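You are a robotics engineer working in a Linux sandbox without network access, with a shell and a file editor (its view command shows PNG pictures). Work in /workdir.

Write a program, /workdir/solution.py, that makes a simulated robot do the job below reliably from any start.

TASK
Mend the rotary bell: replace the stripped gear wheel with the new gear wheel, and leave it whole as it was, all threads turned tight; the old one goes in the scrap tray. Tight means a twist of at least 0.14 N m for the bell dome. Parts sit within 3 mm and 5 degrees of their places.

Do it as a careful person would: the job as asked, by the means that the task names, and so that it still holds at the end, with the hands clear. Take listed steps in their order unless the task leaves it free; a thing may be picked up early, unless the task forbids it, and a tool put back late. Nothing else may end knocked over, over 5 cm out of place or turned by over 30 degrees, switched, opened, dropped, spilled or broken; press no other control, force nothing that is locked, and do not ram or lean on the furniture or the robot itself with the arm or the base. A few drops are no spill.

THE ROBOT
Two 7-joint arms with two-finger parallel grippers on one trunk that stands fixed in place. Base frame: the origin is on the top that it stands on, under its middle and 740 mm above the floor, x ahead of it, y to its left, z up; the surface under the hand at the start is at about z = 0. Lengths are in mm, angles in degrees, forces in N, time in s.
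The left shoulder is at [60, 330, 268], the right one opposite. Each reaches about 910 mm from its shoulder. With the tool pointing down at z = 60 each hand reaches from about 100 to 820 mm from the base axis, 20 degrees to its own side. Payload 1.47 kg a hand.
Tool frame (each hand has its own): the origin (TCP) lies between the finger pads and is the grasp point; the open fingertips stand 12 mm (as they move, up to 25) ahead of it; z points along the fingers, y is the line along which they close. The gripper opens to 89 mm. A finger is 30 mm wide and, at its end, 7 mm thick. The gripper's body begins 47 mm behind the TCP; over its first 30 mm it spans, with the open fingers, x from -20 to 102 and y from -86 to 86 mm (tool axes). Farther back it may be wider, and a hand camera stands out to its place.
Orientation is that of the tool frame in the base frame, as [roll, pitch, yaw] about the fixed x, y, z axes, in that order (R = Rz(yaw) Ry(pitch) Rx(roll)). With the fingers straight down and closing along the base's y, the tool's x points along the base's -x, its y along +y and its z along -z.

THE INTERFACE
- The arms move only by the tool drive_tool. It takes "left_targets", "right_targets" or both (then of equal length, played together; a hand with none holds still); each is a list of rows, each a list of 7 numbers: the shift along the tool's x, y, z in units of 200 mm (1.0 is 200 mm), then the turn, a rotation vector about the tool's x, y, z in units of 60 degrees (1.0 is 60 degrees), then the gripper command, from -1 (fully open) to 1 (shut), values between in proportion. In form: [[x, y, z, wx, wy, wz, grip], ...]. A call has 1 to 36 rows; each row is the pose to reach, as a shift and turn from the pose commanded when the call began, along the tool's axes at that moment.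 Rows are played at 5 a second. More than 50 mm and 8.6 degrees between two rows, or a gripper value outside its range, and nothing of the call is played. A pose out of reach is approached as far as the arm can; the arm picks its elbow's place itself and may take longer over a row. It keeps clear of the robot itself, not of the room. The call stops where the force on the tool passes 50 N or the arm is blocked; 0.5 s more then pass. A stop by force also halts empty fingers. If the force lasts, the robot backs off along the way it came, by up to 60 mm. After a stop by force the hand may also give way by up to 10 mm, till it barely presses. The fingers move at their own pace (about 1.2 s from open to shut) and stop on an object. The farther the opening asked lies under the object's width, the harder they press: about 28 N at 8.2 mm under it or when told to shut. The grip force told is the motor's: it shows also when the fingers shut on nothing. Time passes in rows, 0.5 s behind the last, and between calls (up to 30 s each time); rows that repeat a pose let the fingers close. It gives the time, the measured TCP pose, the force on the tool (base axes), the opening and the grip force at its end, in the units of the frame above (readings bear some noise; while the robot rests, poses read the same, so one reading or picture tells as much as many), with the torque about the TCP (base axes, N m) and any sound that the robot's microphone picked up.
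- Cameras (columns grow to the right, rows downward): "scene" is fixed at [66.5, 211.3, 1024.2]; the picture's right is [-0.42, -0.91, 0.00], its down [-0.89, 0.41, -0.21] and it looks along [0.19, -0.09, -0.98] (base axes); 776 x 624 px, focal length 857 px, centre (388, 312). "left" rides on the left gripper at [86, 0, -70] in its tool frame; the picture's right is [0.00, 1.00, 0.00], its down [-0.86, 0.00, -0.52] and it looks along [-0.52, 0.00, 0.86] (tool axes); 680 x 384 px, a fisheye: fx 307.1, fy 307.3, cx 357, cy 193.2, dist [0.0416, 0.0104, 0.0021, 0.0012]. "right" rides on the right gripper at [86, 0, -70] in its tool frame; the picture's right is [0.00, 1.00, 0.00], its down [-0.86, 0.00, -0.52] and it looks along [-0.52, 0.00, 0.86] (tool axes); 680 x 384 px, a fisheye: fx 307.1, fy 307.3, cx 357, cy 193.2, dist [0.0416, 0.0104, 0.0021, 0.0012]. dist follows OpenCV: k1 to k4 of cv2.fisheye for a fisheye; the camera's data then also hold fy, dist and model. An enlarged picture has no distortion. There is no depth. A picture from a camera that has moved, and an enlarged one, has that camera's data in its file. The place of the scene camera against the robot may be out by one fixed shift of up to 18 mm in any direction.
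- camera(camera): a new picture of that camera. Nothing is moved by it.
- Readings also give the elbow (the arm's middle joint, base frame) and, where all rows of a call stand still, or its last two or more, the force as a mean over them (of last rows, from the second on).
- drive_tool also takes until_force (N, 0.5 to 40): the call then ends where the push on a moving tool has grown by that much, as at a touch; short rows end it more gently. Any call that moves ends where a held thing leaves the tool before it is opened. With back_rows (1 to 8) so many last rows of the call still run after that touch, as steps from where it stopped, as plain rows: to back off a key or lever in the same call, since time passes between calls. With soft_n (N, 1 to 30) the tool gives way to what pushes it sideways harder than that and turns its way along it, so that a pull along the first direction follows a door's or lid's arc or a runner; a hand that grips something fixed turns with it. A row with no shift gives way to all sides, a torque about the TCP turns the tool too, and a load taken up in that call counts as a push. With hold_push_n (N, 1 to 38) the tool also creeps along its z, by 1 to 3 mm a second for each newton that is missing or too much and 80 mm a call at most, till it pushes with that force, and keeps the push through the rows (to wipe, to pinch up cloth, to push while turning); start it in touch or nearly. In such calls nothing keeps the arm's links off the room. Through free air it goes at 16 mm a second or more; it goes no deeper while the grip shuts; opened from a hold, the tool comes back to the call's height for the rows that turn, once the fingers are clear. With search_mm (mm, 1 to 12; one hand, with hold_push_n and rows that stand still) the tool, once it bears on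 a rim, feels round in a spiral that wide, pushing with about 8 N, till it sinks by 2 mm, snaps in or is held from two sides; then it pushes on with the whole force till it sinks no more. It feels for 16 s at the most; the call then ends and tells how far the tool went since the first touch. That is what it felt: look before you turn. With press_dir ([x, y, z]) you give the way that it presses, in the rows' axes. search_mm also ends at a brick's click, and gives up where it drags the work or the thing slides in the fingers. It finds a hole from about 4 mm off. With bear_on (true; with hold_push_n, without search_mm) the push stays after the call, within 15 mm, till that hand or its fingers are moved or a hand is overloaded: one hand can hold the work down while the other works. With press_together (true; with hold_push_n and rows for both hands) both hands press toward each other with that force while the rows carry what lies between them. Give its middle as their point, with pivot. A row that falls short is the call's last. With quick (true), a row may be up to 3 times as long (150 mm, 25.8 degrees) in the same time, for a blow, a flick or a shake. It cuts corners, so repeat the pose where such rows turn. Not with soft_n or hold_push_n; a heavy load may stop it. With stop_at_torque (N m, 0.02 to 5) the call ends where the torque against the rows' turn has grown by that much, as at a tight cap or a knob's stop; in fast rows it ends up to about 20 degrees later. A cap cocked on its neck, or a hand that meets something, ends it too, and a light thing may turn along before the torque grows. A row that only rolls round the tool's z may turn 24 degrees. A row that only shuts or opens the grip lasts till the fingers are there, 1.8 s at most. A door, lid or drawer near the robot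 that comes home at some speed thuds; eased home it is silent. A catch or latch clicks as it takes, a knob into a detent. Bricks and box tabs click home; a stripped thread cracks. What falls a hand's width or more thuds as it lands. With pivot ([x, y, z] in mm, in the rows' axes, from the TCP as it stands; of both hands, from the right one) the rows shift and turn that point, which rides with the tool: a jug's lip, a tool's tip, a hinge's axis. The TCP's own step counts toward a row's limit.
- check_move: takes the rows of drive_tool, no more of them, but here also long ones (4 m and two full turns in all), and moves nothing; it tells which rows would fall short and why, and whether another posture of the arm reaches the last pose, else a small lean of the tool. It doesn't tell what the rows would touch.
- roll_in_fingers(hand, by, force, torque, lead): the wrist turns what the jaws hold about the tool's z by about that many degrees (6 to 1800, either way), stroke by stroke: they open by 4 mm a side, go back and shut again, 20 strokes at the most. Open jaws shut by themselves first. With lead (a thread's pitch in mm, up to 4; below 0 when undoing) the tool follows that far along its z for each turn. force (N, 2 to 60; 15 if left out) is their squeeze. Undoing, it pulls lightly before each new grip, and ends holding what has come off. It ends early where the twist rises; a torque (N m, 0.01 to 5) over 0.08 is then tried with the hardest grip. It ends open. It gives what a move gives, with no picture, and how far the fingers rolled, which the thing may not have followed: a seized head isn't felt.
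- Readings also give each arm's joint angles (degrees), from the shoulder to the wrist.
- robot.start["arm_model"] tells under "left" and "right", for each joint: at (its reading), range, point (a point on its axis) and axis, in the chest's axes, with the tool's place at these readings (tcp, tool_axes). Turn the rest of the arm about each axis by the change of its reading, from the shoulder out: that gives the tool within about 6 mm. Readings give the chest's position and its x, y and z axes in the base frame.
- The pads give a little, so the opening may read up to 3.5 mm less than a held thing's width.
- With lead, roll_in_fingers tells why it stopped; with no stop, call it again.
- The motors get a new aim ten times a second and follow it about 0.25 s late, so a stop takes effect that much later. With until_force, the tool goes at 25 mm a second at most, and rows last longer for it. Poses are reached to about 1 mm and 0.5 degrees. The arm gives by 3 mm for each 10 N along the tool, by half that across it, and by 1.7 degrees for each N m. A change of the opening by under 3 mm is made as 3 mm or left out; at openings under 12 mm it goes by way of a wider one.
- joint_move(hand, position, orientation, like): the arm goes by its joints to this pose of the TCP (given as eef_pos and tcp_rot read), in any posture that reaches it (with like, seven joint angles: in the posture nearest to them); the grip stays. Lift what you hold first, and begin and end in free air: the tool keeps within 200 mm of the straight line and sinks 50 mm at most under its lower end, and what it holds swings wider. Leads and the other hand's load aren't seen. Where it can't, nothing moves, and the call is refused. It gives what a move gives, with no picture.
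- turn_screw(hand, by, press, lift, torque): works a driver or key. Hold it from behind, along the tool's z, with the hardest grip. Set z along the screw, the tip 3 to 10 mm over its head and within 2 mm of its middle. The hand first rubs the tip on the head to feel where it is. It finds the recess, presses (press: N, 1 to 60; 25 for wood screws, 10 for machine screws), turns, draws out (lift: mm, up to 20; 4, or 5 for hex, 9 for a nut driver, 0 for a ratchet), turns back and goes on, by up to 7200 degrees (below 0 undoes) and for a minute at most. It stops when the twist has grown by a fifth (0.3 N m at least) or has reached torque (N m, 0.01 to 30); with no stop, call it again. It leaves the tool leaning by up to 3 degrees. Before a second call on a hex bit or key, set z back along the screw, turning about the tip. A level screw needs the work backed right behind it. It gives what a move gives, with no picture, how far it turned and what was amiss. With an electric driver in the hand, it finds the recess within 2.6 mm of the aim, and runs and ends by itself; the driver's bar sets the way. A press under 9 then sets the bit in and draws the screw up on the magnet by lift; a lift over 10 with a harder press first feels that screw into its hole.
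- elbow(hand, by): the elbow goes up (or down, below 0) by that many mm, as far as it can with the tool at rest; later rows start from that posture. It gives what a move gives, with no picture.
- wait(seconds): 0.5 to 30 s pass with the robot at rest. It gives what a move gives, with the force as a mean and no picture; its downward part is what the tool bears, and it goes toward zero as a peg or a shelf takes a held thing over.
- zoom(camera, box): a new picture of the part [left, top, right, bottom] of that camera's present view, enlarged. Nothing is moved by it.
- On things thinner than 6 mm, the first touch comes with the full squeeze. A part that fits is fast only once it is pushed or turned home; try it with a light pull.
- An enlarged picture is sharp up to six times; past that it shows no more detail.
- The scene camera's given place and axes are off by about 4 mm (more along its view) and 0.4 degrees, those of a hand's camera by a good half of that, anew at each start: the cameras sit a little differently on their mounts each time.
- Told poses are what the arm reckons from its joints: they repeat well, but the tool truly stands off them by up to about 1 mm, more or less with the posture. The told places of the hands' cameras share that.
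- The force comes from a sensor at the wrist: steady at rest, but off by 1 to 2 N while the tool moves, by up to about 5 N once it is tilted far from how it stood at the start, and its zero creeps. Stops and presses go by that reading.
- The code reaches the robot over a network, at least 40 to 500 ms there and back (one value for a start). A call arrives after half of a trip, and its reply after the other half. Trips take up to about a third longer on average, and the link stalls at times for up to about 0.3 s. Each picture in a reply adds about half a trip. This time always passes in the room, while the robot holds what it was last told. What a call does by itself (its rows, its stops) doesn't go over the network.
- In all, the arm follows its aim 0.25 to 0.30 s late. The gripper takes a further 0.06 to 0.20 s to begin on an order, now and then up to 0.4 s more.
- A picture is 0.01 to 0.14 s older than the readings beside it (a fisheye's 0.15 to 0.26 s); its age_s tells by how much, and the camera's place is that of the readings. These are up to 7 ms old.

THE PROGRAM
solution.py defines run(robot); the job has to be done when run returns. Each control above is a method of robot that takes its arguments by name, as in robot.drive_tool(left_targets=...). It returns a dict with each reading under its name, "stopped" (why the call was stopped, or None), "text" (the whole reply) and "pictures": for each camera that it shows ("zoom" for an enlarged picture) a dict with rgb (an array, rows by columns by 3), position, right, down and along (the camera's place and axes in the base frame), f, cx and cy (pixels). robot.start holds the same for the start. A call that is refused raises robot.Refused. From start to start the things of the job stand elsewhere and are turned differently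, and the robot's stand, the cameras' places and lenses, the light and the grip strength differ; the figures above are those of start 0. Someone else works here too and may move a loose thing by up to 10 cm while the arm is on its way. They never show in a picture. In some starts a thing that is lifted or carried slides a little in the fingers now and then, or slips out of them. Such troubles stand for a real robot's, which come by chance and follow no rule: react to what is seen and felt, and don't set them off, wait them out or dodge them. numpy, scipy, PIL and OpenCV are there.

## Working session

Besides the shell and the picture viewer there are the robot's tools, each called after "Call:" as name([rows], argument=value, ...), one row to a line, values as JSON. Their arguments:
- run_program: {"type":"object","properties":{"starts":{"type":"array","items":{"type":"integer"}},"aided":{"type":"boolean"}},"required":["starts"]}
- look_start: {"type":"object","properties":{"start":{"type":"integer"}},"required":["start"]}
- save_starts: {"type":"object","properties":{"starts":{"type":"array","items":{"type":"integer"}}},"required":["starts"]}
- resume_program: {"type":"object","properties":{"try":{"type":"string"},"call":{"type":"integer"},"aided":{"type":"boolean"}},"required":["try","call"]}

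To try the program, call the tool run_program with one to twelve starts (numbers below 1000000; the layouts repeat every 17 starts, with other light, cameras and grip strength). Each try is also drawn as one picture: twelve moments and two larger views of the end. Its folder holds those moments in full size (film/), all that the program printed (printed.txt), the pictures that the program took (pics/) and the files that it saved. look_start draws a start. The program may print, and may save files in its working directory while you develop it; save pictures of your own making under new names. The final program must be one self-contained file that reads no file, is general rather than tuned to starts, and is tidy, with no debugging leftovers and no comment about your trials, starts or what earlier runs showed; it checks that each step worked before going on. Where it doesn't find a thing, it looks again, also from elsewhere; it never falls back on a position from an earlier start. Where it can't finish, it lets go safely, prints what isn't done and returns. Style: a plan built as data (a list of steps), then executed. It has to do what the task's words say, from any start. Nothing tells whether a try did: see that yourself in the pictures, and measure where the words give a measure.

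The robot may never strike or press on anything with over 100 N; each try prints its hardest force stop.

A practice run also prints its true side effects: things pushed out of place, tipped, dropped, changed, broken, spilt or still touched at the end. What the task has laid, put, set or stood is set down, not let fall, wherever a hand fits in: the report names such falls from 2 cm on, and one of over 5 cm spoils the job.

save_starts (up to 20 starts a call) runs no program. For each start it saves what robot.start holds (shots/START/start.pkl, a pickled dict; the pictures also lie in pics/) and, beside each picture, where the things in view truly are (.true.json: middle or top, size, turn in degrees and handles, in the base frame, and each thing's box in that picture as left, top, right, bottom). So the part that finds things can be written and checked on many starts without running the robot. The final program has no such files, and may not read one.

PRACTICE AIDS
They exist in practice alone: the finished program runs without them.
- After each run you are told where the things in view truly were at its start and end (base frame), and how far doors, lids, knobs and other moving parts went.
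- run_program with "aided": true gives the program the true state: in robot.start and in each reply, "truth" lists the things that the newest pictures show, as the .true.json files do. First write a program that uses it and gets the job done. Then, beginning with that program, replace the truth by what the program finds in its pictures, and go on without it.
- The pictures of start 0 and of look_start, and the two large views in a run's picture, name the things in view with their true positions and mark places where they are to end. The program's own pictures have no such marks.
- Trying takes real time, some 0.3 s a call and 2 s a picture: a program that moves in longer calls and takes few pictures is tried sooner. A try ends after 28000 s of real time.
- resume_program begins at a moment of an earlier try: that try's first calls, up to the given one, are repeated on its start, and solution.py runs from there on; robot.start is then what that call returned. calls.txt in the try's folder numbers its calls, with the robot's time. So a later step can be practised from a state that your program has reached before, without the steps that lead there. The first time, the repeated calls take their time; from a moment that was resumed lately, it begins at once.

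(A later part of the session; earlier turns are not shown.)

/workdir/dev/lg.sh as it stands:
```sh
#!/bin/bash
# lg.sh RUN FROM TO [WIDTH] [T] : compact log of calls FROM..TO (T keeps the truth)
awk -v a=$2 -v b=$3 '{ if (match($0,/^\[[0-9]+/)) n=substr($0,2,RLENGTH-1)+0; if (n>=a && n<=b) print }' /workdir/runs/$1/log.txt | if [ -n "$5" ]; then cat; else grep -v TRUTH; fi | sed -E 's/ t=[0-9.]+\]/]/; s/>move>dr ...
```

```bash
cd /workdir; dev/lg.sh 023_start10 38 59 220; for s in 2 3 4 5 6 7 9 10 11 12; do grep -E "tighten_dome>(roll|drive)" runs/023_start$s/log.txt | sed -E "s/tighten_dome>roll 0 \{[^}]*\}//" | cut -c1-250; done
```

```text
[38] pick_up>grip 1 pos [268.2, 118.4, 150.4] yaw 89.9 F [0.2, -0.1, 0.5] Tz -0.01 op 74.8 0.1 
[39] pick_up>travel>swing 9 pos [267.9, 118.6, 149.8] yaw -80.5 F [0.1, 0.2, 0.2] Tz -0.01 op 74.8 0.0 
[40] pick_up>travel>swing 1 pos [268.5, 118.0, 150.6] yaw -89.9 F [0.2, -0.1, 0.2] Tz 0.0 op 74.8 0.0 
[41] pick_up>travel>mv 3 pos [268.6, 119.1, 142.1] yaw -89.8 F [-0.1, -0.2, 0.5] Tz 0.0 op 74.8 0.0 
[42] pick_up>mv 3 pos [268.8, 119.0, 143.0] yaw -90.2 F [0.0, -0.1, 0.4] Tz -0.01 op 74.8 0.2 
[43] FIT sight dome [268.71 118.93 60. ] yaw 0.0 tilt 0.0 score 0.65
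[44] pick_up>mv 8 {uf 5} pos [269.1, 119.0, 90.4] yaw -90.2 F [0.1, -0.6, 0.2] Tz -0.01 op 74.8 0.0 
[45] pick_up>mv 3 {uf 4} pos [268.6, 118.7, 84.4] yaw -89.7 F [0.2, -0.3, 0.5] Tz 0.0 op 74.8 0.0 
[46] pick_up>unscrew_dome>roll 0 {'hand': 'left', 'by': -1800, 'force': 30, 'lead': -0.8} pos [268.8, 119.7, 88.1] yaw 150.0 F [0.0, -0.2, 0.3] Tz -0.01 op 72.0 0.1 ['fingers rolled: -960.0', 'strokes: 6']
[47] pick_up>unscrew_dome>roll 0 {'hand': 'left', 'by': -1800, 'force': 30, 'lead': -0.8} pos [268.0, 119.8, 89.1] yaw 2.1 F [0.2, -0.5, 0.1] Tz 0.0 op 72.0 0.0 ['fingers rolled: -231.0', 'strokes: 4', 'stopped: it turns
[48] pick_up>unscrew_dome>roll 0 {'hand': 'left', 'by': -1800, 'force': 45, 'lead': -0.8} pos [269.1, 119.6, 92.0] yaw -4.9 F [0.3, -0.2, 0.1] Tz 0.01 op 71.5 0.1 ['fingers rolled: -414.0', 'strokes: 8']
[49] pick_up>unscrew_dome>roll 0 {'hand': 'left', 'by': -1800, 'force': 60, 'lead': -0.8} pos [269.7, 119.7, 93.3] yaw -44.3 F [0.0, -0.5, 0.3] Tz 0.0 op 71.5 0.0 ['fingers rolled: -322.0', 'strokes: 7']
[50] pick_up>unscrew_dome>roll 0 {'hand': 'left', 'by': -1800, 'force': 60, 'lead': -0.8} pos [270.7, 120.4, 115.5] yaw -24.0 F [0.0, -0.5, 0.6] Tz 0.0 op 0.0 22.4 ['fingers rolled: -441.0', 'strokes: 6', 'stopped: the g
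[50] PRINT unscrew the dome and set it aside: the dome does not come off its thread
[51] pick_up>grip 1 pos [270.6, 120.2, 115.6] yaw -24.0 F [-0.2, -0.5, 0.3] Tz 0.0 op 74.8 0.1 
[52] pick_up>travel>mv 3 pos [270.8, 120.5, 142.3] yaw -24.0 F [0.0, -0.6, -0.1] Tz 0.0 op 74.8 0.1 
[53] pick_up>travel>swing 4 pos [270.4, 120.3, 142.4] yaw -90.1 F [0.0, -0.6, -0.1] Tz 0.0 op 74.8 0.1 
[54] pick_up>travel>mv 3 pos [268.8, 119.4, 142.0] yaw -89.9 F [-0.2, -0.3, 0.2] Tz 0.01 op 74.8 0.0 
[55] pick_up>mv 3 pos [268.6, 119.1, 142.9] yaw -89.9 F [-0.2, -0.5, 0.0] Tz 0.0 op 74.8 0.1 
[56] FIT sight dome [268.69 118.96 62.17] yaw 0.0 tilt 0.0 score 0.64
[57] pick_up>mv 8 {uf 5} pos [268.3, 119.2, 92.6] yaw -89.9 F [-0.1, -0.5, 0.4] Tz 0.01 op 74.8 0.0 
[58] pick_up>mv 3 {uf 4} pos [268.5, 119.0, 86.4] yaw -89.9 F [-0.1, -0.3, 0.1] Tz 0.0 op 74.8 0.0 
[59] pick_up>unscrew_dome>roll 0 {'hand': 'left', 'by': -1800, 'force': 30, 'lead': -0.8} pos [267.1, 122.9, 89.5] yaw 118.4 F [-1.1, 0.7, 0.1] Tz -0.29 op 57.6 26.0 ['stops so far: 1, the hardest at 50 N', 'stopped: the
[292 t=589.3]  pos [317.9, 169.8, 85.6] rot [-179.7, 0.1, -42.0] F [-0.4, 0.1, 0.2] Tz 0.01 op 72.5 0.1 ['fingers rolled: 829.0', 'strokes: 7', 'stopped: the twist at the wrist rose to the torque asked for']
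[298 t=596.8] tighten_dome>drive 3  pos [318.0, 170.0, 84.5] rot [-179.7, 0.2, -42.1] F [-0.8, -0.1, 0.3] Tz 0.24 op 56.8 22.3 
[303 t=532.7]  pos [268.5, 69.5, 83.5] rot [179.5, 0.1, -40.0] F [-0.5, 0.1, 0.4] Tz 0.01 op 72.4 0.0 ['fingers rolled: 815.0', 'strokes: 7', 'stopped: the twist at the wrist rose to the torque asked for']
[306 t=536.2] tighten_dome>drive 3  pos [268.3, 69.6, 84.4] rot [180.0, 0.2, -40.1] F [-0.5, 0.0, 0.4] Tz 0.24 op 56.8 22.3 
[342 t=1062.9]  pos [318.5, 20.1, 84.4] rot [-179.5, 0.3, -44.2] F [-1.0, -0.4, -1.2] Tz -0.01 op 72.4 0.1 ['fingers rolled: 860.0', 'strokes: 7', 'stopped: the twist at the wrist rose to the torque asked for']
[345 t=1068.0] tighten_dome>drive 3  pos [318.7, 20.1, 84.5] rot [-179.7, -0.1, -44.2] F [1.6, -0.3, -1.4] Tz 0.23 op 56.7 22.4 
[329 t=652.5]  pos [267.4, 70.4, 84.1] rot [-179.4, 0.3, -45.9] F [0.7, -0.1, 0.3] Tz -0.02 op 71.2 0.1 ['fingers rolled: 838.0', 'strokes: 7', 'stopped: the twist at the wrist rose to the torque asked for']
[334 t=659.0] tighten_dome>drive 3  pos [268.1, 70.1, 84.5] rot [180.0, 0.0, -46.1] F [0.5, -0.4, 0.4] Tz 0.16 op 57.2 22.5 
[335 t=660.4] tighten_dome>drive 3  pos [268.1, 70.1, 84.5] rot [180.0, 0.0, -46.7] F [0.3, -0.4, 0.6] Tz 0.2 op 57.2 22.5 
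[319 t=615.2]  pos [267.9, 170.1, 84.5] rot [-179.4, -0.1, -38.5] F [-0.3, -0.4, -0.2] Tz 0.02 op 71.2 0.1 ['fingers rolled: 827.0', 'strokes: 7', 'stopped: the twist at the wrist rose to the torque asked for']
[322 t=618.8] tighten_dome>drive 3  pos [268.0, 170.2, 84.6] rot [179.9, -0.1, -38.6] F [-0.1, -0.4, -0.1] Tz 0.24 op 58.0 22.8 
[329 t=913.1]  pos [317.9, 19.6, 84.7] rot [-179.8, -0.2, -101.3] F [-0.4, 0.3, 0.3] Tz 0.02 op 72.0 0.1 ['fingers rolled: 835.0', 'strokes: 7', 'stopped: the twist at the wrist rose to the torque asked for']
[335 t=921.5] tighten_dome>drive 3  pos [318.2, 20.3, 84.1] rot [-179.8, -0.3, -101.4] F [-0.3, -0.3, 0.2] Tz 0.24 op 58.0 25.4 
[321 t=605.8]  pos [317.4, 119.6, 85.9] rot [-179.0, 0.5, -42.1] F [0.0, -0.6, 0.2] Tz 0.03 op 72.4 0.1 ['fingers rolled: 829.0', 'strokes: 7', 'stopped: the twist at the wrist rose to the torque asked for']
[327 t=612.5] tighten_dome>drive 3  pos [318.0, 119.7, 85.1] rot [179.8, -0.2, -42.5] F [0.0, 2.7, 3.6] Tz 0.25 op 57.2 25.2 
[326 t=943.7]  pos [269.1, 119.1, 84.5] rot [-179.6, 0.4, -41.5] F [-0.5, -0.9, -0.4] Tz 0.01 op 72.0 0.0 ['stops so far: 1, the hardest at 50 N', 'fingers rolled: 813.0', 'strokes: 7', 'stopped: the twist at the wrist rose to the torque asked for']
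[331 t=949.2] tighten_dome>drive 3  pos [268.6, 119.4, 84.5] rot [-179.9, 0.2, -41.5] F [-1.2, 3.4, 3.5] Tz 0.19 op 58.0 25.1 ['stops so far: 1, the hardest at 50 N']
[358 t=1067.7]  pos [317.7, -29.8, 84.8] rot [-179.6, 0.6, -39.9] F [1.0, 0.8, 1.1] Tz 0.0 op 72.4 0.0 ['fingers rolled: 835.0', 'strokes: 7', 'stopped: the twist at the wrist rose to the torque asked for']
[364 t=1074.6] tighten_dome>drive 3  pos [316.6, -29.0, 84.7] rot [179.7, -0.2, -39.9] F [1.0, 3.6, 1.7] Tz 0.21 op 56.8 22.4 
[350 t=712.0]  pos [317.9, 119.4, 84.0] rot [-179.0, 0.6, -42.7] F [-0.7, -0.2, 0.5] Tz 0.03 op 72.8 0.1 ['fingers rolled: 828.0', 'strokes: 7', 'stopped: the twist at the wrist rose to the torque asked for']
[356 t=719.4] tighten_dome>drive 3  pos [318.1, 119.7, 84.1] rot [179.6, 0.1, -42.8] F [-0.7, 0.0, 1.1] Tz 0.26 op 57.3 24.7 
```

```bash
cd /workdir; dev/lg.sh 023_start4 294 322 230 T; echo; dev/lg.sh 023_start8 84 100 230 T
```

```text
[294] pick_up>mv 5 pos [207.8, 111.5, 83.7] yaw -164.9 F [-0.7, 0.0, -1.2] Tz -0.01 op 75.2 0.1 
[295] FIT sight dome [207.27 110.81 0.82] yaw -0.1 tilt 0.0 score 0.65
[296] pick_up>mv 8 {uf 5} pos [207.5, 110.3, 30.9] yaw -164.9 F [-0.6, -0.5, -1.1] Tz -0.01 op 75.2 0.1 
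[297] pick_up>mv 4 {uf 4} pos [207.2, 111.1, 24.3] yaw -164.9 F [-0.7, -0.4, -1.0] Tz -0.02 op 75.2 0.0 
[298] pick_up>centre_on>drive 2 pos [207.3, 110.9, 24.4] yaw -164.9 F [-0.7, -0.3, -1.0] Tz -0.01 op 75.2 0.0 
[299] pick_up>grip 1 pos [207.3, 110.8, 25.5] yaw -165.4 F [-0.9, -0.1, -1.0] Tz -0.02 op 58.1 25.4 
[300] pick_up>mv 4 pos [207.7, 110.5, 33.6] yaw -165.4 F [-0.9, -0.4, -1.6] Tz -0.01 op 58.1 25.0 
[300] TRUTH bell dome [208.0, 111.0, 22.0] 128.0 0
[301] find_seat>travel>mv 7 pos [207.5, 110.9, 133.0] yaw -165.5 F [-0.3, -0.3, -1.1] Tz -0.01 op 47.9 0.0 ['stopped in row 6: the held thing left the tool; the commanded pose is now the measured one']
[301] TRUTH bell dome [208.0, 110.0, 14.0] 130.0 0
[301] PRINT start the dome on its thread: the part slipped out of the fingers
[302] pick_up>grip 1 pos [207.6, 110.8, 132.9] yaw -165.4 F [-0.8, -0.2, -1.2] Tz -0.02 op 75.2 0.1 
[303] pick_up>grasp_yaw>best_yaw>reaches check every row is in reach
[304] pick_up>travel>mv 2 pos [207.2, 111.0, 142.3] yaw -165.4 F [-0.9, -0.4, -1.1] Tz -0.01 op 75.2 0.0 
[305] pick_up>travel>mv 3 pos [207.3, 111.0, 142.2] yaw -164.9 F [-0.7, -0.1, -1.3] Tz -0.01 op 75.2 0.0 
[306] FIT sight dome [208.49 109.19 0.44] yaw -0.1 tilt 0.0 score 0.70
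[307] pick_up>mv 5 pos [208.3, 109.0, 83.2] yaw -164.9 F [-0.7, -0.4, -1.2] Tz -0.02 op 75.2 0.1 
[308] FIT sight dome [207.79 109.42 0.81] yaw -0.1 tilt 0.0 score 0.66
[309] pick_up>mv 8 {uf 5} pos [207.3, 109.2, 31.0] yaw -164.9 F [-0.8, -0.4, -1.2] Tz -0.01 op 75.2 0.0 
[310] pick_up>mv 4 {uf 4} pos [207.9, 109.3, 24.6] yaw -164.9 F [-0.7, 0.2, -0.8] Tz -0.01 op 75.2 0.0 
[311] pick_up>grip 1 pos [207.9, 109.3, 24.8] yaw -165.4 F [-0.9, 0.0, -0.5] Tz -0.01 op 58.1 24.9 
[312] pick_up>mv 4 pos [207.8, 109.7, 33.2] yaw -165.4 F [-0.8, -0.3, -1.3] Tz -0.02 op 58.1 24.9 
[312] TRUTH bell dome [208.0, 110.0, 23.0] 130.0 0
[313] find_seat>travel>mv 7 pos [208.4, 109.2, 141.5] yaw -165.4 F [-0.5, -0.1, -1.5] Tz -0.02 op 58.1 25.0 
[313] TRUTH bell dome [209.0, 109.0, 131.0] 130.0 0
[314] find_seat>travel>mv 5 pos [319.3, 20.6, 140.9] yaw -165.4 F [-0.6, -0.2, -1.3] Tz -0.02 op 58.1 24.9 
[314] TRUTH bell dome [320.0, 21.0, 131.0] 130.0 0
[315] find_seat>travel>swing 9 pos [319.4, 20.4, 140.8] yaw 4.5 F [-0.3, 0.1, -1.6] Tz -0.02 op 58.1 25.5 
[315] TRUTH bell dome [318.0, 20.0, 131.0] -60.0 0
[316] find_seat>travel>swing 5 pos [319.6, 20.2, 141.1] yaw 90.0 F [-0.5, 0.0, -1.4] Tz -0.01 op 58.1 24.9 
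[316] TRUTH bell dome [319.0, 19.0, 131.0] 25.0 0
[317] find_seat>travel>mv 3 pos [318.7, 19.8, 174.7] yaw 90.4 F [-0.7, 0.0, -1.6] Tz -0.01 op 58.1 25.3 
[317] TRUTH bell dome [318.0, 19.0, 164.0] 26.0 0
[318] FIT sight_bell base [318.2 19.68 0. ] yaw -89.9 tilt 0.0 score 0.65
[319] FIT sight_in_hand dome [318.7 19.22 150.17] yaw -104.4 tilt 1.9 score 0.70
[319] GRASP bell dome [ 0.12 0.19 23.99] -> [ 0.4 0.08 24.11] lean [-0. -0.] turn [ 0.1 -0.1 0. ]
[320] lower>mv 8 {uf 6} pos [317.7, 19.5, 99.6] yaw 90.4 F [-0.6, -0.3, -1.4] Tz -0.02 op 58.1 24.7 
[320] TRUTH bell dome [317.0, 19.0, 89.0] 26.0 0
[321] lower>mv 3 pos [318.4, 20.0, 94.7] yaw 89.9 F [-0.5, -0.3, -1.4] Tz -0.02 op 58.1 25.2 
[321] TRUTH bell dome [318.0, 19.0, 84.0] 25.0 0
[322] lower>mv 2 pos [317.5, 19.5, 92.7] yaw 90.4 F [-0.5, 0.0, -1.3] Tz -0.01 op 58.1 25.3 
[322] TRUTH bell dome [317.0, 19.0, 82.0] 26.0 1

[84] pick_up>mv 9 pos [318.5, 119.9, 119.9] yaw -89.9 F [-0.3, -0.1, -0.2] Tz -0.01 op 11.9 25.2 ['heard: pop']
[84] TRUTH retaining collar [319.0, 120.0, 98.0] -90.0 1
[85] find_board>travel>mv 3 pos [318.4, 120.0, 142.1] yaw -89.9 F [-0.2, 0.0, -0.2] Tz 0.0 op 11.9 24.3 
[85] TRUTH retaining collar [318.0, 120.0, 120.0] -90.0 1
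[86] find_board>travel>mv 7 pos [392.1, 300.9, 142.7] yaw -89.9 F [-0.1, 0.0, -0.3] Tz 0.0 op 11.9 24.2 
[86] TRUTH retaining collar [392.0, 301.0, 121.0] -90.0 0
[87] FIT sight_board board [387.89 289.52 -0.82] yaw 89.8 tilt 0.0 score 0.77
[88] find_seat>mv 2 pos [387.4, 279.0, 142.3] yaw -90.0 F [-0.2, -0.1, -0.3] Tz 0.0 op 11.9 24.5 
[88] TRUTH retaining collar [388.0, 280.0, 120.0] -90.0 0
[89] find_seat>mv 5 pos [388.0, 279.7, 75.7] yaw -90.0 F [-0.3, -0.1, -0.1] Tz 0.0 op 11.9 25.0 
[89] TRUTH retaining collar [389.0, 280.0, 54.0] -90.0 1
[90] FIT sight_board board [388.51 289.5 -0.56] yaw 89.7 tilt 0.0 score 0.73
[91] FIT sight_in_hand collar [389.42 280.01 49.35] yaw -90.1 tilt 1.0 score 0.84
[91] GRASP retaining collar [-0. -0.52 26.34] -> [-0.38 -0.38 26.36] lean [-0.5 0.2] turn [-0.1 0.3 0. ]
[92] lower>mv 4 {uf 6} pos [388.3, 279.4, 59.3] yaw -90.0 F [-0.1, -0.1, 0.0] Tz 0.0 op 2.4 0.0 ['stopped in row 3: the held thing left the tool; the commanded pose is now the measured one']
[92] TRUTH retaining collar [388.0, 291.0, 16.0] 43.0 90
[92] PRINT put the collar on its peg: the part slipped out of the fingers
[93] pick_up>grip 1 pos [388.1, 279.3, 59.4] yaw -90.0 F [0.0, -0.1, -0.2] Tz 0.01 op 26.2 0.0 
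[94] pick_up>travel>mv 6 pos [388.2, 279.6, 142.1] yaw -90.0 F [-0.2, -0.2, -0.4] Tz -0.01 op 26.2 0.0 
[95] pick_up>travel>mv 7 pos [318.2, 119.5, 141.8] yaw -90.0 F [-0.1, 0.0, -0.1] Tz 0.0 op 26.2 0.0 
[96] pick_up>mv 3 pos [318.1, 120.1, 134.1] yaw -90.0 F [0.0, 0.0, 0.1] Tz 0.01 op 25.9 0.0 
[97] FIT sight collar [321.03 120.63 71.17] yaw -90.0 tilt 0.0 score 0.19
[98] stations>travel>mv 2 pos [318.6, 119.7, 142.1] yaw -90.0 F [-0.2, -0.2, -0.2] Tz 0.0 op 26.2 0.1 
[99] stations>travel>mv 5 pos [318.4, 110.1, 260.0] yaw -89.9 F [-0.1, 0.0, -0.1] Tz 0.0 op 26.2 0.1 
[100] pick_up>search>stations>wide_view camera
```

```bash
cd /workdir; dev/lg.sh 023_start12 228 312 125 | grep -v centre_on
```

```text
[228] find_seat>travel>mv 7 pos [317.0, 119.8, 141.1] yaw -90.1 F [0.0, -0.1, 0.3] Tz 0.02 op 12.0 25.5 
[229] FIT sight_bell base [317.81 120.34 0. ] yaw -89.9 tilt 0.0 score 0.67
[230] FIT sight_in_hand collar [316.97 120.31 113.67] yaw -90.4 tilt 0.2 score 0.84
[230] GRASP retaining collar [-0.25 0.13 26.91] -> [ 0.24 -0.13 27.54] lean [-0.1 0. ] turn [-0.1 0.2 0. ]
[231] lower>mv 3 {uf 6} pos [317.6, 120.1, 122.1] yaw -90.1 F [0.3, -0.3, 0.5] Tz 0.01 op 12.0 25.3 
[232] lower>mv 3 pos [318.2, 120.9, 118.0] yaw -90.1 F [0.3, -0.1, 0.4] Tz 0.02 op 12.0 25.6 
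[233] lower>mv 2 pos [317.6, 121.0, 115.7] yaw -90.1 F [0.2, -0.1, 0.3] Tz 0.02 op 12.0 25.4 
[234] lower>mv 2 pos [317.3, 120.6, 114.8] yaw -90.1 F [-0.4, -0.2, 0.5] Tz 0.01 op 12.0 25.5 
[238] lower>drive 15 {uf 3} pos [317.7, 120.2, 105.5] yaw -89.8 F [0.1, -0.7, -0.1] Tz 0.01 op 12.0 25.3 ['stopped in row 9: 
[239] lower>press>drive 4 pos [317.7, 120.2, 104.5] yaw -89.8 F [0.3, -0.2, 0.4] Tz 0.02 op 12.0 25.0 
[240] lower>press>drive 4 pos [318.1, 120.2, 103.8] yaw -89.9 F [-1.2, -2.6, 1.7] Tz 0.01 op 12.0 25.1 
[241] lower>press>drive 2 pos [318.0, 120.1, 103.7] yaw -89.8 F [0.0, -0.5, 0.5] Tz 0.01 op 12.0 25.0 
[242] lower>drive 7 {uf 3} pos [318.0, 120.1, 99.7] yaw -89.8 F [0.2, 0.3, 0.7] Tz 0.01 op 12.0 25.2 ['stopped in row 6: TOUC
[243] grip 1 pos [318.0, 120.1, 99.7] yaw -89.8 F [0.3, 0.3, -0.1] Tz 0.01 op 25.9 0.0 
[244] mv 4 pos [318.0, 120.3, 111.5] yaw -89.8 F [-0.3, -0.3, 0.0] Tz 0.02 op 25.9 0.0 
[245] mv 4 pos [318.0, 120.4, 134.0] yaw -89.8 F [-0.1, 0.1, 0.3] Tz 0.01 op 25.9 0.0 
[246] FIT sight_on_seat collar [318.04 120.27 72.13] yaw -90.3 tilt 0.3 score 0.84
[246] ===== snap the collar home
[247] snap_collar>grip 1 pos [317.9, 120.4, 133.9] yaw -89.8 F [-0.2, 0.1, 0.0] Tz 0.02 op 16.0 0.2 
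[248] snap_collar>travel>mv 3 pos [317.4, 120.7, 123.9] yaw -89.8 F [0.4, -0.3, 0.3] Tz 0.02 op 16.0 0.0 
[249] snap_collar>mv 5 {uf 4} pos [317.5, 120.5, 108.9] yaw -90.3 F [-0.1, 0.0, 0.5] Tz 0.02 op 16.0 0.2 
[250] snap_collar>grip 1 pos [317.5, 120.5, 108.9] yaw -90.3 F [-0.3, -0.1, 0.6] Tz 0.02 op 7.7 0.0 
[251] snap_collar>drive 7 {uf 3} pos [318.0, 120.2, 105.5] yaw -90.1 F [-0.1, -0.1, 0.3] Tz 0.03 op 7.7 0.0 ['stopped in row 
[252] snap_collar>press>drive 4 pos [318.1, 120.1, 105.5] yaw -90.1 F [-0.5, 0.4, 2.4] Tz 0.03 op 7.7 0.1 
[253] snap_collar>press>drive 4 pos [318.1, 120.0, 105.3] yaw -90.1 F [-2.8, 1.7, 7.4] Tz 0.03 op 8.0 0.3 
[254] snap_collar>press>drive 5 pos [318.2, 120.1, 105.2] yaw -90.1 F [-1.5, 0.3, 8.7] Tz 0.03 op 7.7 0.2 
[255] snap_collar>press>drive 5 pos [317.7, 119.9, 105.2] yaw -90.1 F [-1.9, 1.6, 12.6] Tz 0.03 op 4.8 15.4 
[256] snap_collar>press>drive 5 pos [317.7, 119.9, 105.2] yaw -90.1 F [-2.6, 2.5, 15.4] Tz 0.02 op 4.8 15.4 
[257] snap_collar>press>drive 5 pos [317.7, 120.0, 105.1] yaw -90.1 F [-3.1, 1.7, 18.9] Tz 0.03 op 4.8 15.5 
[258] snap_collar>press>drive 5 pos [317.5, 120.1, 105.1] yaw -90.1 F [0.3, -0.3, 18.4] Tz 0.02 op 4.8 15.7 
[259] snap_collar>press>drive 5 pos [317.5, 120.2, 105.1] yaw -90.1 F [0.3, -1.5, 21.7] Tz 0.03 op 4.8 16.1 
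[260] snap_collar>press>drive 5 pos [317.5, 120.2, 105.1] yaw -90.1 F [-0.6, -0.8, 24.1] Tz 0.03 op 4.8 15.1 
[261] snap_collar>press>drive 5 pos [317.3, 120.2, 105.1] yaw -90.1 F [0.9, -0.2, 25.7] Tz 0.03 op 4.8 15.7 
[262] snap_collar>press>drive 5 pos [317.3, 120.2, 105.1] yaw -90.0 F [1.4, 1.2, 29.6] Tz 0.03 op 4.8 15.6 
[263] snap_collar>press>drive 5 pos [317.2, 120.3, 105.1] yaw -90.1 F [2.2, -0.5, 30.7] Tz 0.04 op 4.8 15.7 
[264] snap_collar>press>drive 5 pos [317.2, 120.3, 105.1] yaw -90.1 F [-0.1, -1.0, 34.9] Tz 0.02 op 4.8 15.9 
[265] snap_collar>press>drive 9 pos [317.7, 119.9, 105.1] yaw -90.1 F [0.6, -0.7, 1.1] Tz 0.03 op 4.8 15.9 
[266] snap_collar>grip 1 pos [317.6, 120.0, 104.9] yaw -90.1 F [-0.3, -0.3, 0.5] Tz 0.02 op 20.0 0.1 
[267] snap_collar>mv 7 pos [318.4, 120.3, 128.9] yaw -90.1 F [-0.1, -0.1, 0.4] Tz 0.01 op 20.0 0.2 
[268] FIT sight_on_seat collar [317.74 120.11 72.25] yaw -89.9 tilt 0.4 score 0.83
[268] PRINT snap the collar home: the collar has not snapped into its groove
[269] snap_collar>grip 1 pos [318.4, 120.3, 128.8] yaw -89.6 F [-0.1, -0.2, 0.3] Tz 0.01 op 16.0 0.1 
[270] snap_collar>travel>mv 3 pos [317.4, 120.3, 124.4] yaw -89.6 F [0.0, -0.5, 0.2] Tz 0.02 op 16.0 0.0 
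[271] snap_collar>mv 5 {uf 4} pos [317.7, 119.9, 108.8] yaw -89.6 F [-0.6, -0.3, 0.2] Tz 0.03 op 16.0 0.0 
[275] snap_collar>grip 1 pos [318.0, 120.0, 108.9] yaw -90.1 F [-0.1, -0.8, 0.0] Tz 0.02 op 8.0 0.1 
[276] snap_collar>drive 7 {uf 3} pos [318.0, 120.0, 105.4] yaw -90.1 F [-0.1, -0.2, 0.8] Tz 0.03 op 8.0 0.0 ['stopped in row 
[277] snap_collar>press>drive 4 pos [318.2, 119.9, 105.3] yaw -90.1 F [0.1, -0.1, 3.0] Tz 0.02 op 8.0 0.2 
[278] snap_collar>press>drive 4 pos [318.2, 119.7, 105.2] yaw -90.1 F [-0.4, 1.4, 7.3] Tz 0.02 op 8.0 0.0 
[279] snap_collar>press>drive 4 pos [318.1, 119.8, 105.1] yaw -89.9 F [-2.1, 0.3, 9.0] Tz 0.02 op 8.0 0.1 
[280] snap_collar>press>drive 4 pos [317.7, 119.6, 105.1] yaw -90.0 F [-5.5, 1.3, 14.3] Tz 0.02 op 4.8 15.5 
[281] snap_collar>press>drive 5 pos [317.6, 119.6, 105.0] yaw -89.9 F [-2.9, 2.5, 15.5] Tz 0.02 op 4.8 15.1 
[282] snap_collar>press>drive 5 pos [317.5, 119.7, 105.0] yaw -90.0 F [-2.9, 1.3, 18.7] Tz 0.02 op 4.8 14.7 
[283] snap_collar>press>drive 5 pos [317.5, 119.8, 105.0] yaw -90.0 F [0.9, -0.7, 18.4] Tz 0.01 op 4.8 15.2 
[284] snap_collar>press>drive 5 pos [317.5, 119.8, 105.0] yaw -89.9 F [1.3, 0.6, 22.3] Tz 0.02 op 4.8 15.3 
[285] snap_collar>press>drive 5 pos [317.4, 119.8, 105.0] yaw -90.0 F [-0.1, -1.2, 24.3] Tz 0.02 op 4.8 15.3 
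[286] snap_collar>press>drive 5 pos [317.4, 119.9, 105.0] yaw -90.0 F [0.1, 0.7, 28.3] Tz 0.02 op 4.8 15.3 
[287] snap_collar>press>drive 5 pos [317.3, 119.9, 105.0] yaw -90.0 F [0.9, -1.1, 29.1] Tz 0.02 op 4.8 15.4 
[288] snap_collar>press>drive 5 pos [317.3, 119.9, 105.0] yaw -89.9 F [1.3, 0.5, 32.9] Tz 0.01 op 4.8 14.8 
[289] snap_collar>press>drive 5 pos [317.3, 120.0, 104.9] yaw -90.0 F [0.0, -1.1, 34.7] Tz 0.02 op 4.8 15.4 
[290] snap_collar>press>drive 5 pos [317.2, 120.0, 104.9] yaw -90.0 F [1.3, -0.3, 35.9] Tz 0.02 op 4.8 15.1 
[291] snap_collar>press>drive 9 pos [317.7, 119.6, 104.9] yaw -89.9 F [2.6, -0.3, -0.1] Tz 0.02 op 4.8 15.2 
[292] snap_collar>grip 1 pos [316.9, 119.7, 104.9] yaw -89.9 F [0.0, 0.0, 0.5] Tz 0.03 op 20.0 0.1 
[293] snap_collar>mv 7 pos [317.8, 119.9, 129.0] yaw -89.9 F [0.5, -0.3, 0.8] Tz 0.02 op 20.0 0.0 
[294] FIT sight_on_seat collar [317.41 119.99 71.92] yaw -89.9 tilt 0.8 score 0.80
[294] PRINT snap the collar home: the collar has not snapped into its groove
[295] snap_collar>grip 1 pos [317.9, 119.8, 128.9] yaw -89.6 F [0.1, -0.3, 0.6] Tz 0.02 op 16.0 0.0 
[296] snap_collar>travel>mv 3 pos [317.6, 120.2, 123.7] yaw -89.6 F [-0.1, -0.1, 0.4] Tz 0.03 op 16.0 0.0 
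[297] snap_collar>mv 5 {uf 4} pos [317.7, 120.6, 108.7] yaw -89.6 F [-0.4, -0.4, 0.6] Tz 0.02 op 16.0 0.1 
[298] snap_collar>grip 1 pos [317.7, 120.7, 108.7] yaw -89.6 F [-0.3, -0.3, 0.5] Tz 0.03 op 8.0 0.0 
[299] snap_collar>drive 7 {uf 3} pos [317.7, 120.1, 105.6] yaw -90.2 F [-1.8, -0.3, 1.5] Tz 0.02 op 4.8 14.8 ['stopped in row
[300] snap_collar>press>drive 4 pos [318.2, 119.7, 105.5] yaw -90.2 F [-1.0, -0.2, 3.5] Tz 0.03 op 6.1 0.8 
[301] snap_collar>press>drive 4 pos [318.7, 119.7, 105.4] yaw -90.2 F [-3.0, 1.7, 8.2] Tz 0.03 op 6.1 0.5 
[302] snap_collar>press>drive 4 pos [318.8, 119.7, 105.3] yaw -90.2 F [-4.3, 0.4, 10.2] Tz 0.04 op 6.4 0.7 
[303] snap_collar>press>drive 5 pos [318.7, 119.7, 105.2] yaw -90.2 F [-4.1, 1.7, 14.1] Tz 0.03 op 6.4 0.7 
[304] snap_collar>press>drive 5 pos [318.6, 119.8, 105.2] yaw -90.2 F [-3.4, 0.1, 15.1] Tz 0.03 op 6.4 0.6 
[305] snap_collar>press>drive 5 pos [318.5, 119.8, 105.1] yaw -90.2 F [-3.0, 1.5, 18.5] Tz 0.03 op 6.4 1.3 
[306] snap_collar>press>drive 5 pos [318.6, 119.9, 105.0] yaw -90.2 F [-3.9, 0.0, 20.3] Tz 0.03 op 6.4 1.5 
[307] snap_collar>press>drive 5 pos [317.9, 120.0, 104.0] yaw -90.2 F [-2.8, -0.3, 20.7] Tz 0.03 op 6.1 0.1 ['heard: snap']
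[308] snap_collar>press>drive 5 pos [318.0, 119.7, 104.3] yaw -90.1 F [-0.3, -0.1, 1.0] Tz 0.02 op 6.1 0.2 
[309] snap_collar>grip 1 pos [318.0, 119.7, 104.3] yaw -90.1 F [-0.2, -0.1, 0.4] Tz 0.03 op 20.0 0.0 
[310] snap_collar>mv 8 pos [318.4, 120.0, 129.0] yaw -90.1 F [0.1, -0.1, 0.4] Tz 0.03 op 20.0 0.0 
[311] FIT sight_on_seat collar [317.65 120. 71.18] yaw -89.9 tilt 1.0 score 0.79
[311] ===== start the dome on its thread
[312] pick_up>grip 1 pos [318.4, 120.0, 128.8] yaw -89.8 F [0.0, -0.3, 0.2] Tz 0.03 op 74.9 0.0 
```

```bash
cd /workdir; dev/lg.sh 023_start5 250 290 125 | grep -v centre_on; echo; dev/lg.sh 023_start11 272 318 125 | grep -v centre_on
```

```text
[250] snap_collar>grip 1 pos [268.4, 70.7, 133.6] yaw -90.0 F [0.6, 0.0, 0.1] Tz -0.01 op 16.0 0.0 
[251] snap_collar>travel>mv 3 pos [268.6, 70.3, 123.7] yaw -89.9 F [0.3, 0.0, 0.2] Tz -0.02 op 16.0 0.1 
[252] snap_collar>mv 5 {uf 4} pos [268.4, 70.6, 109.0] yaw -89.9 F [0.5, 0.1, 0.2] Tz -0.02 op 16.0 0.0 
[253] snap_collar>grip 1 pos [268.4, 70.5, 109.1] yaw -90.0 F [0.4, 0.0, 0.2] Tz -0.02 op 8.1 0.0 
[254] snap_collar>drive 7 {uf 3} pos [268.6, 70.4, 105.5] yaw -90.0 F [0.4, 0.0, 0.7] Tz -0.02 op 8.1 0.0 ['stopped in row 6:
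[255] snap_collar>press>drive 4 pos [268.6, 70.2, 105.3] yaw -89.9 F [-0.2, 0.5, 3.3] Tz -0.02 op 8.1 0.1 
[256] snap_collar>press>drive 4 pos [267.7, 69.7, 105.1] yaw -90.1 F [-4.1, 0.4, 8.3] Tz -0.03 op 4.8 15.0 
[257] snap_collar>press>drive 5 pos [267.7, 69.7, 105.1] yaw -90.0 F [-2.4, 1.7, 9.9] Tz -0.03 op 4.8 15.4 
[258] snap_collar>press>drive 5 pos [267.8, 69.8, 105.1] yaw -89.9 F [-1.0, 1.5, 13.2] Tz -0.03 op 4.8 15.2 
[259] snap_collar>press>drive 5 pos [267.7, 69.8, 105.1] yaw -89.9 F [0.9, 3.8, 15.3] Tz -0.02 op 4.8 14.9 
[260] snap_collar>press>drive 5 pos [267.6, 69.9, 105.1] yaw -89.9 F [1.2, 0.5, 15.6] Tz -0.01 op 4.8 14.9 
[261] snap_collar>press>drive 5 pos [267.6, 70.0, 105.1] yaw -89.8 F [2.4, 1.4, 19.1] Tz -0.02 op 4.8 15.3 
[262] snap_collar>press>drive 5 pos [267.6, 70.0, 105.0] yaw -89.9 F [-1.2, 0.3, 23.5] Tz -0.01 op 4.8 14.8 
[263] snap_collar>press>drive 5 pos [267.5, 70.1, 105.0] yaw -89.9 F [1.1, -0.1, 24.3] Tz -0.02 op 4.8 15.5 
[264] snap_collar>press>drive 5 pos [267.5, 70.1, 105.0] yaw -89.9 F [-0.1, -0.3, 28.1] Tz -0.02 op 4.8 15.4 
[265] snap_collar>press>drive 5 pos [267.5, 70.1, 105.0] yaw -89.8 F [1.7, 1.6, 30.0] Tz -0.02 op 4.8 15.3 
[266] snap_collar>press>drive 5 pos [267.4, 70.2, 105.0] yaw -89.9 F [1.5, 0.1, 31.3] Tz -0.01 op 4.8 15.1 
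[267] snap_collar>press>drive 5 pos [267.4, 70.2, 104.9] yaw -89.9 F [0.5, -0.2, 35.1] Tz -0.01 op 4.8 14.9 
[268] snap_collar>press>drive 9 pos [267.8, 69.8, 104.9] yaw -89.9 F [0.9, -0.3, 0.5] Tz -0.02 op 4.8 15.0 
[269] snap_collar>grip 1 pos [267.8, 69.8, 104.8] yaw -89.9 F [0.6, 0.0, 0.2] Tz -0.02 op 20.0 0.1 
[270] snap_collar>mv 7 pos [268.2, 69.7, 129.2] yaw -89.9 F [0.6, 0.1, -0.1] Tz -0.02 op 20.0 0.1 
[271] FIT sight_on_seat collar [268.16 69.82 72.11] yaw -90.0 tilt 1.2 score 0.75
[271] PRINT snap the collar home: the collar has not snapped into its groove
[272] snap_collar>grip 1 pos [268.2, 69.8, 129.1] yaw -89.9 F [0.7, 0.0, -0.1] Tz -0.02 op 16.0 0.0 
[273] snap_collar>travel>mv 3 pos [268.4, 70.4, 123.4] yaw -89.9 F [0.6, 0.0, 0.1] Tz -0.02 op 16.0 0.0 
[274] snap_collar>mv 5 {uf 4} pos [268.4, 70.2, 109.4] yaw -89.9 F [0.6, 0.0, 0.3] Tz -0.01 op 16.0 0.1 
[275] snap_collar>grip 1 pos [268.2, 70.2, 109.3] yaw -89.9 F [0.7, 0.0, 0.2] Tz -0.01 op 8.1 0.0 
[276] snap_collar>drive 8 {uf 3} pos [268.5, 70.2, 105.6] yaw -89.9 F [0.5, 0.0, 0.9] Tz -0.01 op 8.1 0.0 ['stopped in row 7:
[277] snap_collar>press>drive 4 pos [268.6, 70.1, 105.4] yaw -89.9 F [0.6, 0.2, 2.8] Tz -0.01 op 8.1 0.1 
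[278] snap_collar>press>drive 4 pos [269.1, 69.7, 104.9] yaw -90.2 F [-0.8, 0.8, 7.6] Tz -0.02 op 7.2 1.7 
[279] snap_collar>press>drive 4 pos [269.1, 69.7, 104.8] yaw -90.2 F [-1.8, 1.0, 9.8] Tz -0.01 op 7.2 3.1 
[280] snap_collar>press>drive 5 pos [268.9, 69.6, 104.7] yaw -90.2 F [-0.3, 2.8, 11.8] Tz -0.02 op 7.2 1.9 
[281] snap_collar>press>drive 5 pos [268.9, 69.6, 104.5] yaw -90.2 F [-1.3, 2.7, 15.7] Tz -0.02 op 7.2 2.1 
[282] snap_collar>press>drive 5 pos [268.8, 69.8, 104.5] yaw -90.2 F [-1.7, 1.7, 17.0] Tz -0.01 op 7.2 2.3 
[283] snap_collar>press>drive 5 pos [268.5, 70.1, 103.7] yaw -90.2 F [0.4, 1.5, 18.2] Tz -0.03 op 6.8 2.2 ['heard: snap']
[284] snap_collar>press>drive 5 pos [268.7, 69.9, 104.1] yaw -90.2 F [0.1, 0.4, 3.6] Tz -0.02 op 6.4 0.3 
[285] snap_collar>grip 1 pos [268.8, 70.2, 103.3] yaw -90.2 F [0.5, 0.1, 0.3] Tz -0.01 op 19.6 0.1 
[286] snap_collar>mv 8 pos [268.8, 70.6, 129.0] yaw -90.2 F [0.7, 0.1, 0.2] Tz -0.03 op 19.6 0.1 
[287] FIT sight_on_seat collar [268.3 69.91 71.29] yaw -90.0 tilt 1.0 score 0.73
[287] ===== start the dome on its thread
[288] pick_up>grip 1 pos [268.7, 70.7, 128.8] yaw -90.2 F [0.6, 0.2, 0.2] Tz -0.02 op 75.1 0.0 
[289] pick_up>grasp_yaw>best_yaw>reaches check every row is in reach
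[290] pick_up>travel>mv 2 pos [268.8, 70.5, 141.7] yaw -90.2 F [0.8, 0.4, 0.3] Tz -0.02 op 75.1 0.0 

[272] snap_collar>travel>mv 3 pos [317.9, -29.6, 123.6] yaw -89.6 F [0.5, 0.5, 0.6] Tz 0.01 op 15.9 0.0 
[273] snap_collar>mv 5 {uf 4} pos [317.9, -29.3, 109.0] yaw -89.6 F [0.4, 0.3, 0.6] Tz 0.01 op 15.9 0.0 
[274] snap_collar>grip 1 pos [317.9, -29.3, 109.0] yaw -89.6 F [0.3, 0.2, 0.6] Tz 0.01 op 8.0 0.0 
[275] snap_collar>drive 7 {uf 3} pos [317.8, -28.9, 105.4] yaw -89.6 F [0.5, 0.7, 1.0] Tz 0.0 op 8.0 0.0 ['stopped in row 6: 
[276] snap_collar>press>drive 4 pos [317.9, -29.1, 105.3] yaw -89.6 F [0.6, 0.4, 3.2] Tz 0.0 op 8.0 0.0 
[277] snap_collar>press>drive 4 pos [318.1, -29.4, 105.2] yaw -89.7 F [-1.3, 2.6, 7.9] Tz 0.0 op 8.0 0.1 
[278] snap_collar>press>drive 5 pos [318.3, -29.9, 105.0] yaw -89.6 F [-0.4, 2.7, 9.5] Tz 0.0 op 8.0 0.0 
[279] snap_collar>press>drive 5 pos [317.9, -30.2, 104.9] yaw -89.8 F [-2.5, 2.8, 13.7] Tz 0.0 op 4.8 14.8 
[280] snap_collar>press>drive 5 pos [317.8, -30.1, 104.9] yaw -89.8 F [-1.2, 1.6, 14.2] Tz -0.01 op 4.8 15.3 
[281] snap_collar>press>drive 5 pos [317.8, -30.1, 104.9] yaw -89.7 F [-0.6, 2.4, 17.8] Tz 0.01 op 4.8 15.4 
[282] snap_collar>press>drive 5 pos [317.5, -29.7, 104.8] yaw -89.7 F [0.3, 0.2, 18.2] Tz 0.0 op 4.8 15.9 
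[283] snap_collar>press>drive 5 pos [317.5, -29.7, 104.8] yaw -89.7 F [0.5, 1.5, 21.7] Tz -0.01 op 4.8 15.0 
[284] snap_collar>press>drive 5 pos [317.4, -29.7, 104.8] yaw -89.7 F [1.8, 1.5, 23.1] Tz 0.0 op 4.8 15.1 
[285] snap_collar>press>drive 5 pos [317.4, -29.6, 104.8] yaw -89.7 F [1.7, 0.6, 26.0] Tz -0.01 op 4.8 15.1 
[286] snap_collar>press>drive 5 pos [317.4, -29.5, 104.8] yaw -89.7 F [0.7, -0.3, 27.6] Tz -0.01 op 4.8 15.4 
[287] snap_collar>press>drive 5 pos [317.3, -29.5, 104.8] yaw -89.7 F [1.1, 0.8, 31.3] Tz -0.01 op 4.8 15.5 
[288] snap_collar>press>drive 5 pos [317.3, -29.5, 104.7] yaw -89.8 F [-0.1, -0.4, 32.8] Tz 0.0 op 4.8 15.1 
[289] snap_collar>press>drive 5 pos [317.3, -29.4, 104.7] yaw -89.7 F [1.3, -0.2, 33.9] Tz -0.01 op 4.8 15.6 
[290] snap_collar>press>drive 4 pos [317.3, -29.4, 104.7] yaw -89.7 F [-0.3, 1.9, 38.7] Tz 0.0 op 4.8 15.4 
[291] snap_collar>press>drive 10 pos [317.7, -29.8, 104.7] yaw -89.7 F [2.4, -2.5, -0.2] Tz 0.0 op 4.8 15.6 
[292] snap_collar>grip 1 pos [317.3, -29.3, 104.4] yaw -89.7 F [0.5, 0.8, 0.2] Tz 0.01 op 20.0 0.1 
[293] snap_collar>mv 7 pos [317.6, -29.0, 128.9] yaw -89.7 F [0.3, 0.7, 0.5] Tz 0.0 op 20.0 0.1 
[294] FIT sight_on_seat collar [317.18 -29.34 72. ] yaw -89.7 tilt 0.5 score 0.83
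[294] PRINT snap the collar home: the collar has not snapped into its groove
[295] snap_collar>grip 1 pos [317.5, -28.9, 128.8] yaw -89.7 F [0.6, 0.6, 0.5] Tz 0.0 op 15.9 0.0 
[296] snap_collar>travel>mv 3 pos [317.6, -29.0, 124.1] yaw -89.7 F [0.6, 0.7, 0.4] Tz 0.01 op 15.9 0.0 
[297] snap_collar>mv 5 {uf 4} pos [317.8, -29.6, 109.2] yaw -89.7 F [0.5, 0.8, 0.5] Tz 0.0 op 15.9 0.0 
[298] snap_collar>grip 1 pos [317.8, -29.6, 109.0] yaw -89.7 F [0.3, 0.7, 0.7] Tz 0.0 op 8.0 0.0 
[299] snap_collar>drive 8 {uf 3} pos [318.1, -29.7, 105.4] yaw -89.7 F [0.5, 0.5, 1.2] Tz 0.01 op 8.0 0.0 ['stopped in row 6:
[300] snap_collar>press>drive 4 pos [317.5, -29.2, 103.6] yaw -89.7 F [0.3, 1.0, 0.7] Tz 0.0 op 12.0 0.0 
[301] snap_collar>press>drive 4 pos [317.8, -29.8, 104.9] yaw -89.8 F [0.4, 0.8, 0.5] Tz 0.01 op 12.0 0.2 ['stopped in row 3:
[302] snap_collar>press>drive 4 pos [317.8, -30.6, 105.2] yaw -89.8 F [-1.1, 1.4, 4.4] Tz 0.01 op 4.8 5.3 
[303] snap_collar>press>drive 4 pos [317.4, -30.0, 103.0] yaw -89.8 F [1.4, 0.5, 2.8] Tz 0.01 op 12.0 16.4 
[304] snap_collar>press>drive 4 pos [317.5, -30.1, 102.9] yaw -89.9 F [0.0, 1.5, 5.5] Tz 0.01 op 12.0 16.2 
[305] snap_collar>press>drive 4 pos [317.6, -30.2, 102.9] yaw -89.9 F [0.0, 0.8, 8.8] Tz 0.01 op 12.0 16.1 
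[306] snap_collar>press>drive 4 pos [317.8, -30.4, 102.8] yaw -89.9 F [-0.5, 1.6, 10.8] Tz 0.01 op 12.0 16.1 
[307] snap_collar>press>drive 5 pos [317.8, -30.4, 102.8] yaw -89.9 F [0.0, 2.2, 12.6] Tz 0.01 op 12.0 16.1 
[308] snap_collar>press>drive 5 pos [317.8, -30.4, 102.7] yaw -89.9 F [-1.5, 2.2, 16.1] Tz 0.01 op 12.0 16.1 
[309] snap_collar>press>drive 5 pos [317.8, -30.2, 102.7] yaw -89.9 F [-1.4, 1.4, 19.2] Tz 0.01 op 12.0 16.3 
[310] snap_collar>press>drive 5 pos [317.5, -29.9, 101.6] yaw -89.9 F [0.4, 0.4, 18.3] Tz 0.0 op 12.0 16.3 ['heard: snap']
[311] snap_collar>press>drive 5 pos [317.8, -30.1, 101.9] yaw -89.9 F [1.0, 0.8, 2.3] Tz -0.01 op 12.0 16.0 
[312] snap_collar>grip 1 pos [317.8, -30.1, 102.0] yaw -89.9 F [0.4, 0.9, 0.5] Tz 0.01 op 19.6 0.1 
[313] snap_collar>mv 8 pos [317.3, -29.9, 129.0] yaw -89.9 F [0.4, 0.9, 0.3] Tz 0.0 op 19.6 0.1 
[314] FIT sight_on_seat collar [317.23 -29.64 70.91] yaw -89.7 tilt 0.5 score 0.76
[314] ===== start the dome on its thread
[315] pick_up>grip 1 pos [317.5, -29.6, 128.9] yaw -89.9 F [0.4, 1.0, 0.5] Tz 0.01 op 75.2 0.0 
[316] pick_up>grasp_yaw>best_yaw>reaches check every row is in reach
[317] pick_up>travel>mv 2 pos [317.7, -29.9, 142.4] yaw -89.9 F [0.3, 0.9, 0.2] Tz 0.0 op 75.2 0.0 
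[318] pick_up>travel>swing 4 pos [317.5, -29.9, 142.1] yaw -150.0 F [0.4, 0.8, 0.4] Tz 0.01 op 75.2 0.0 
```

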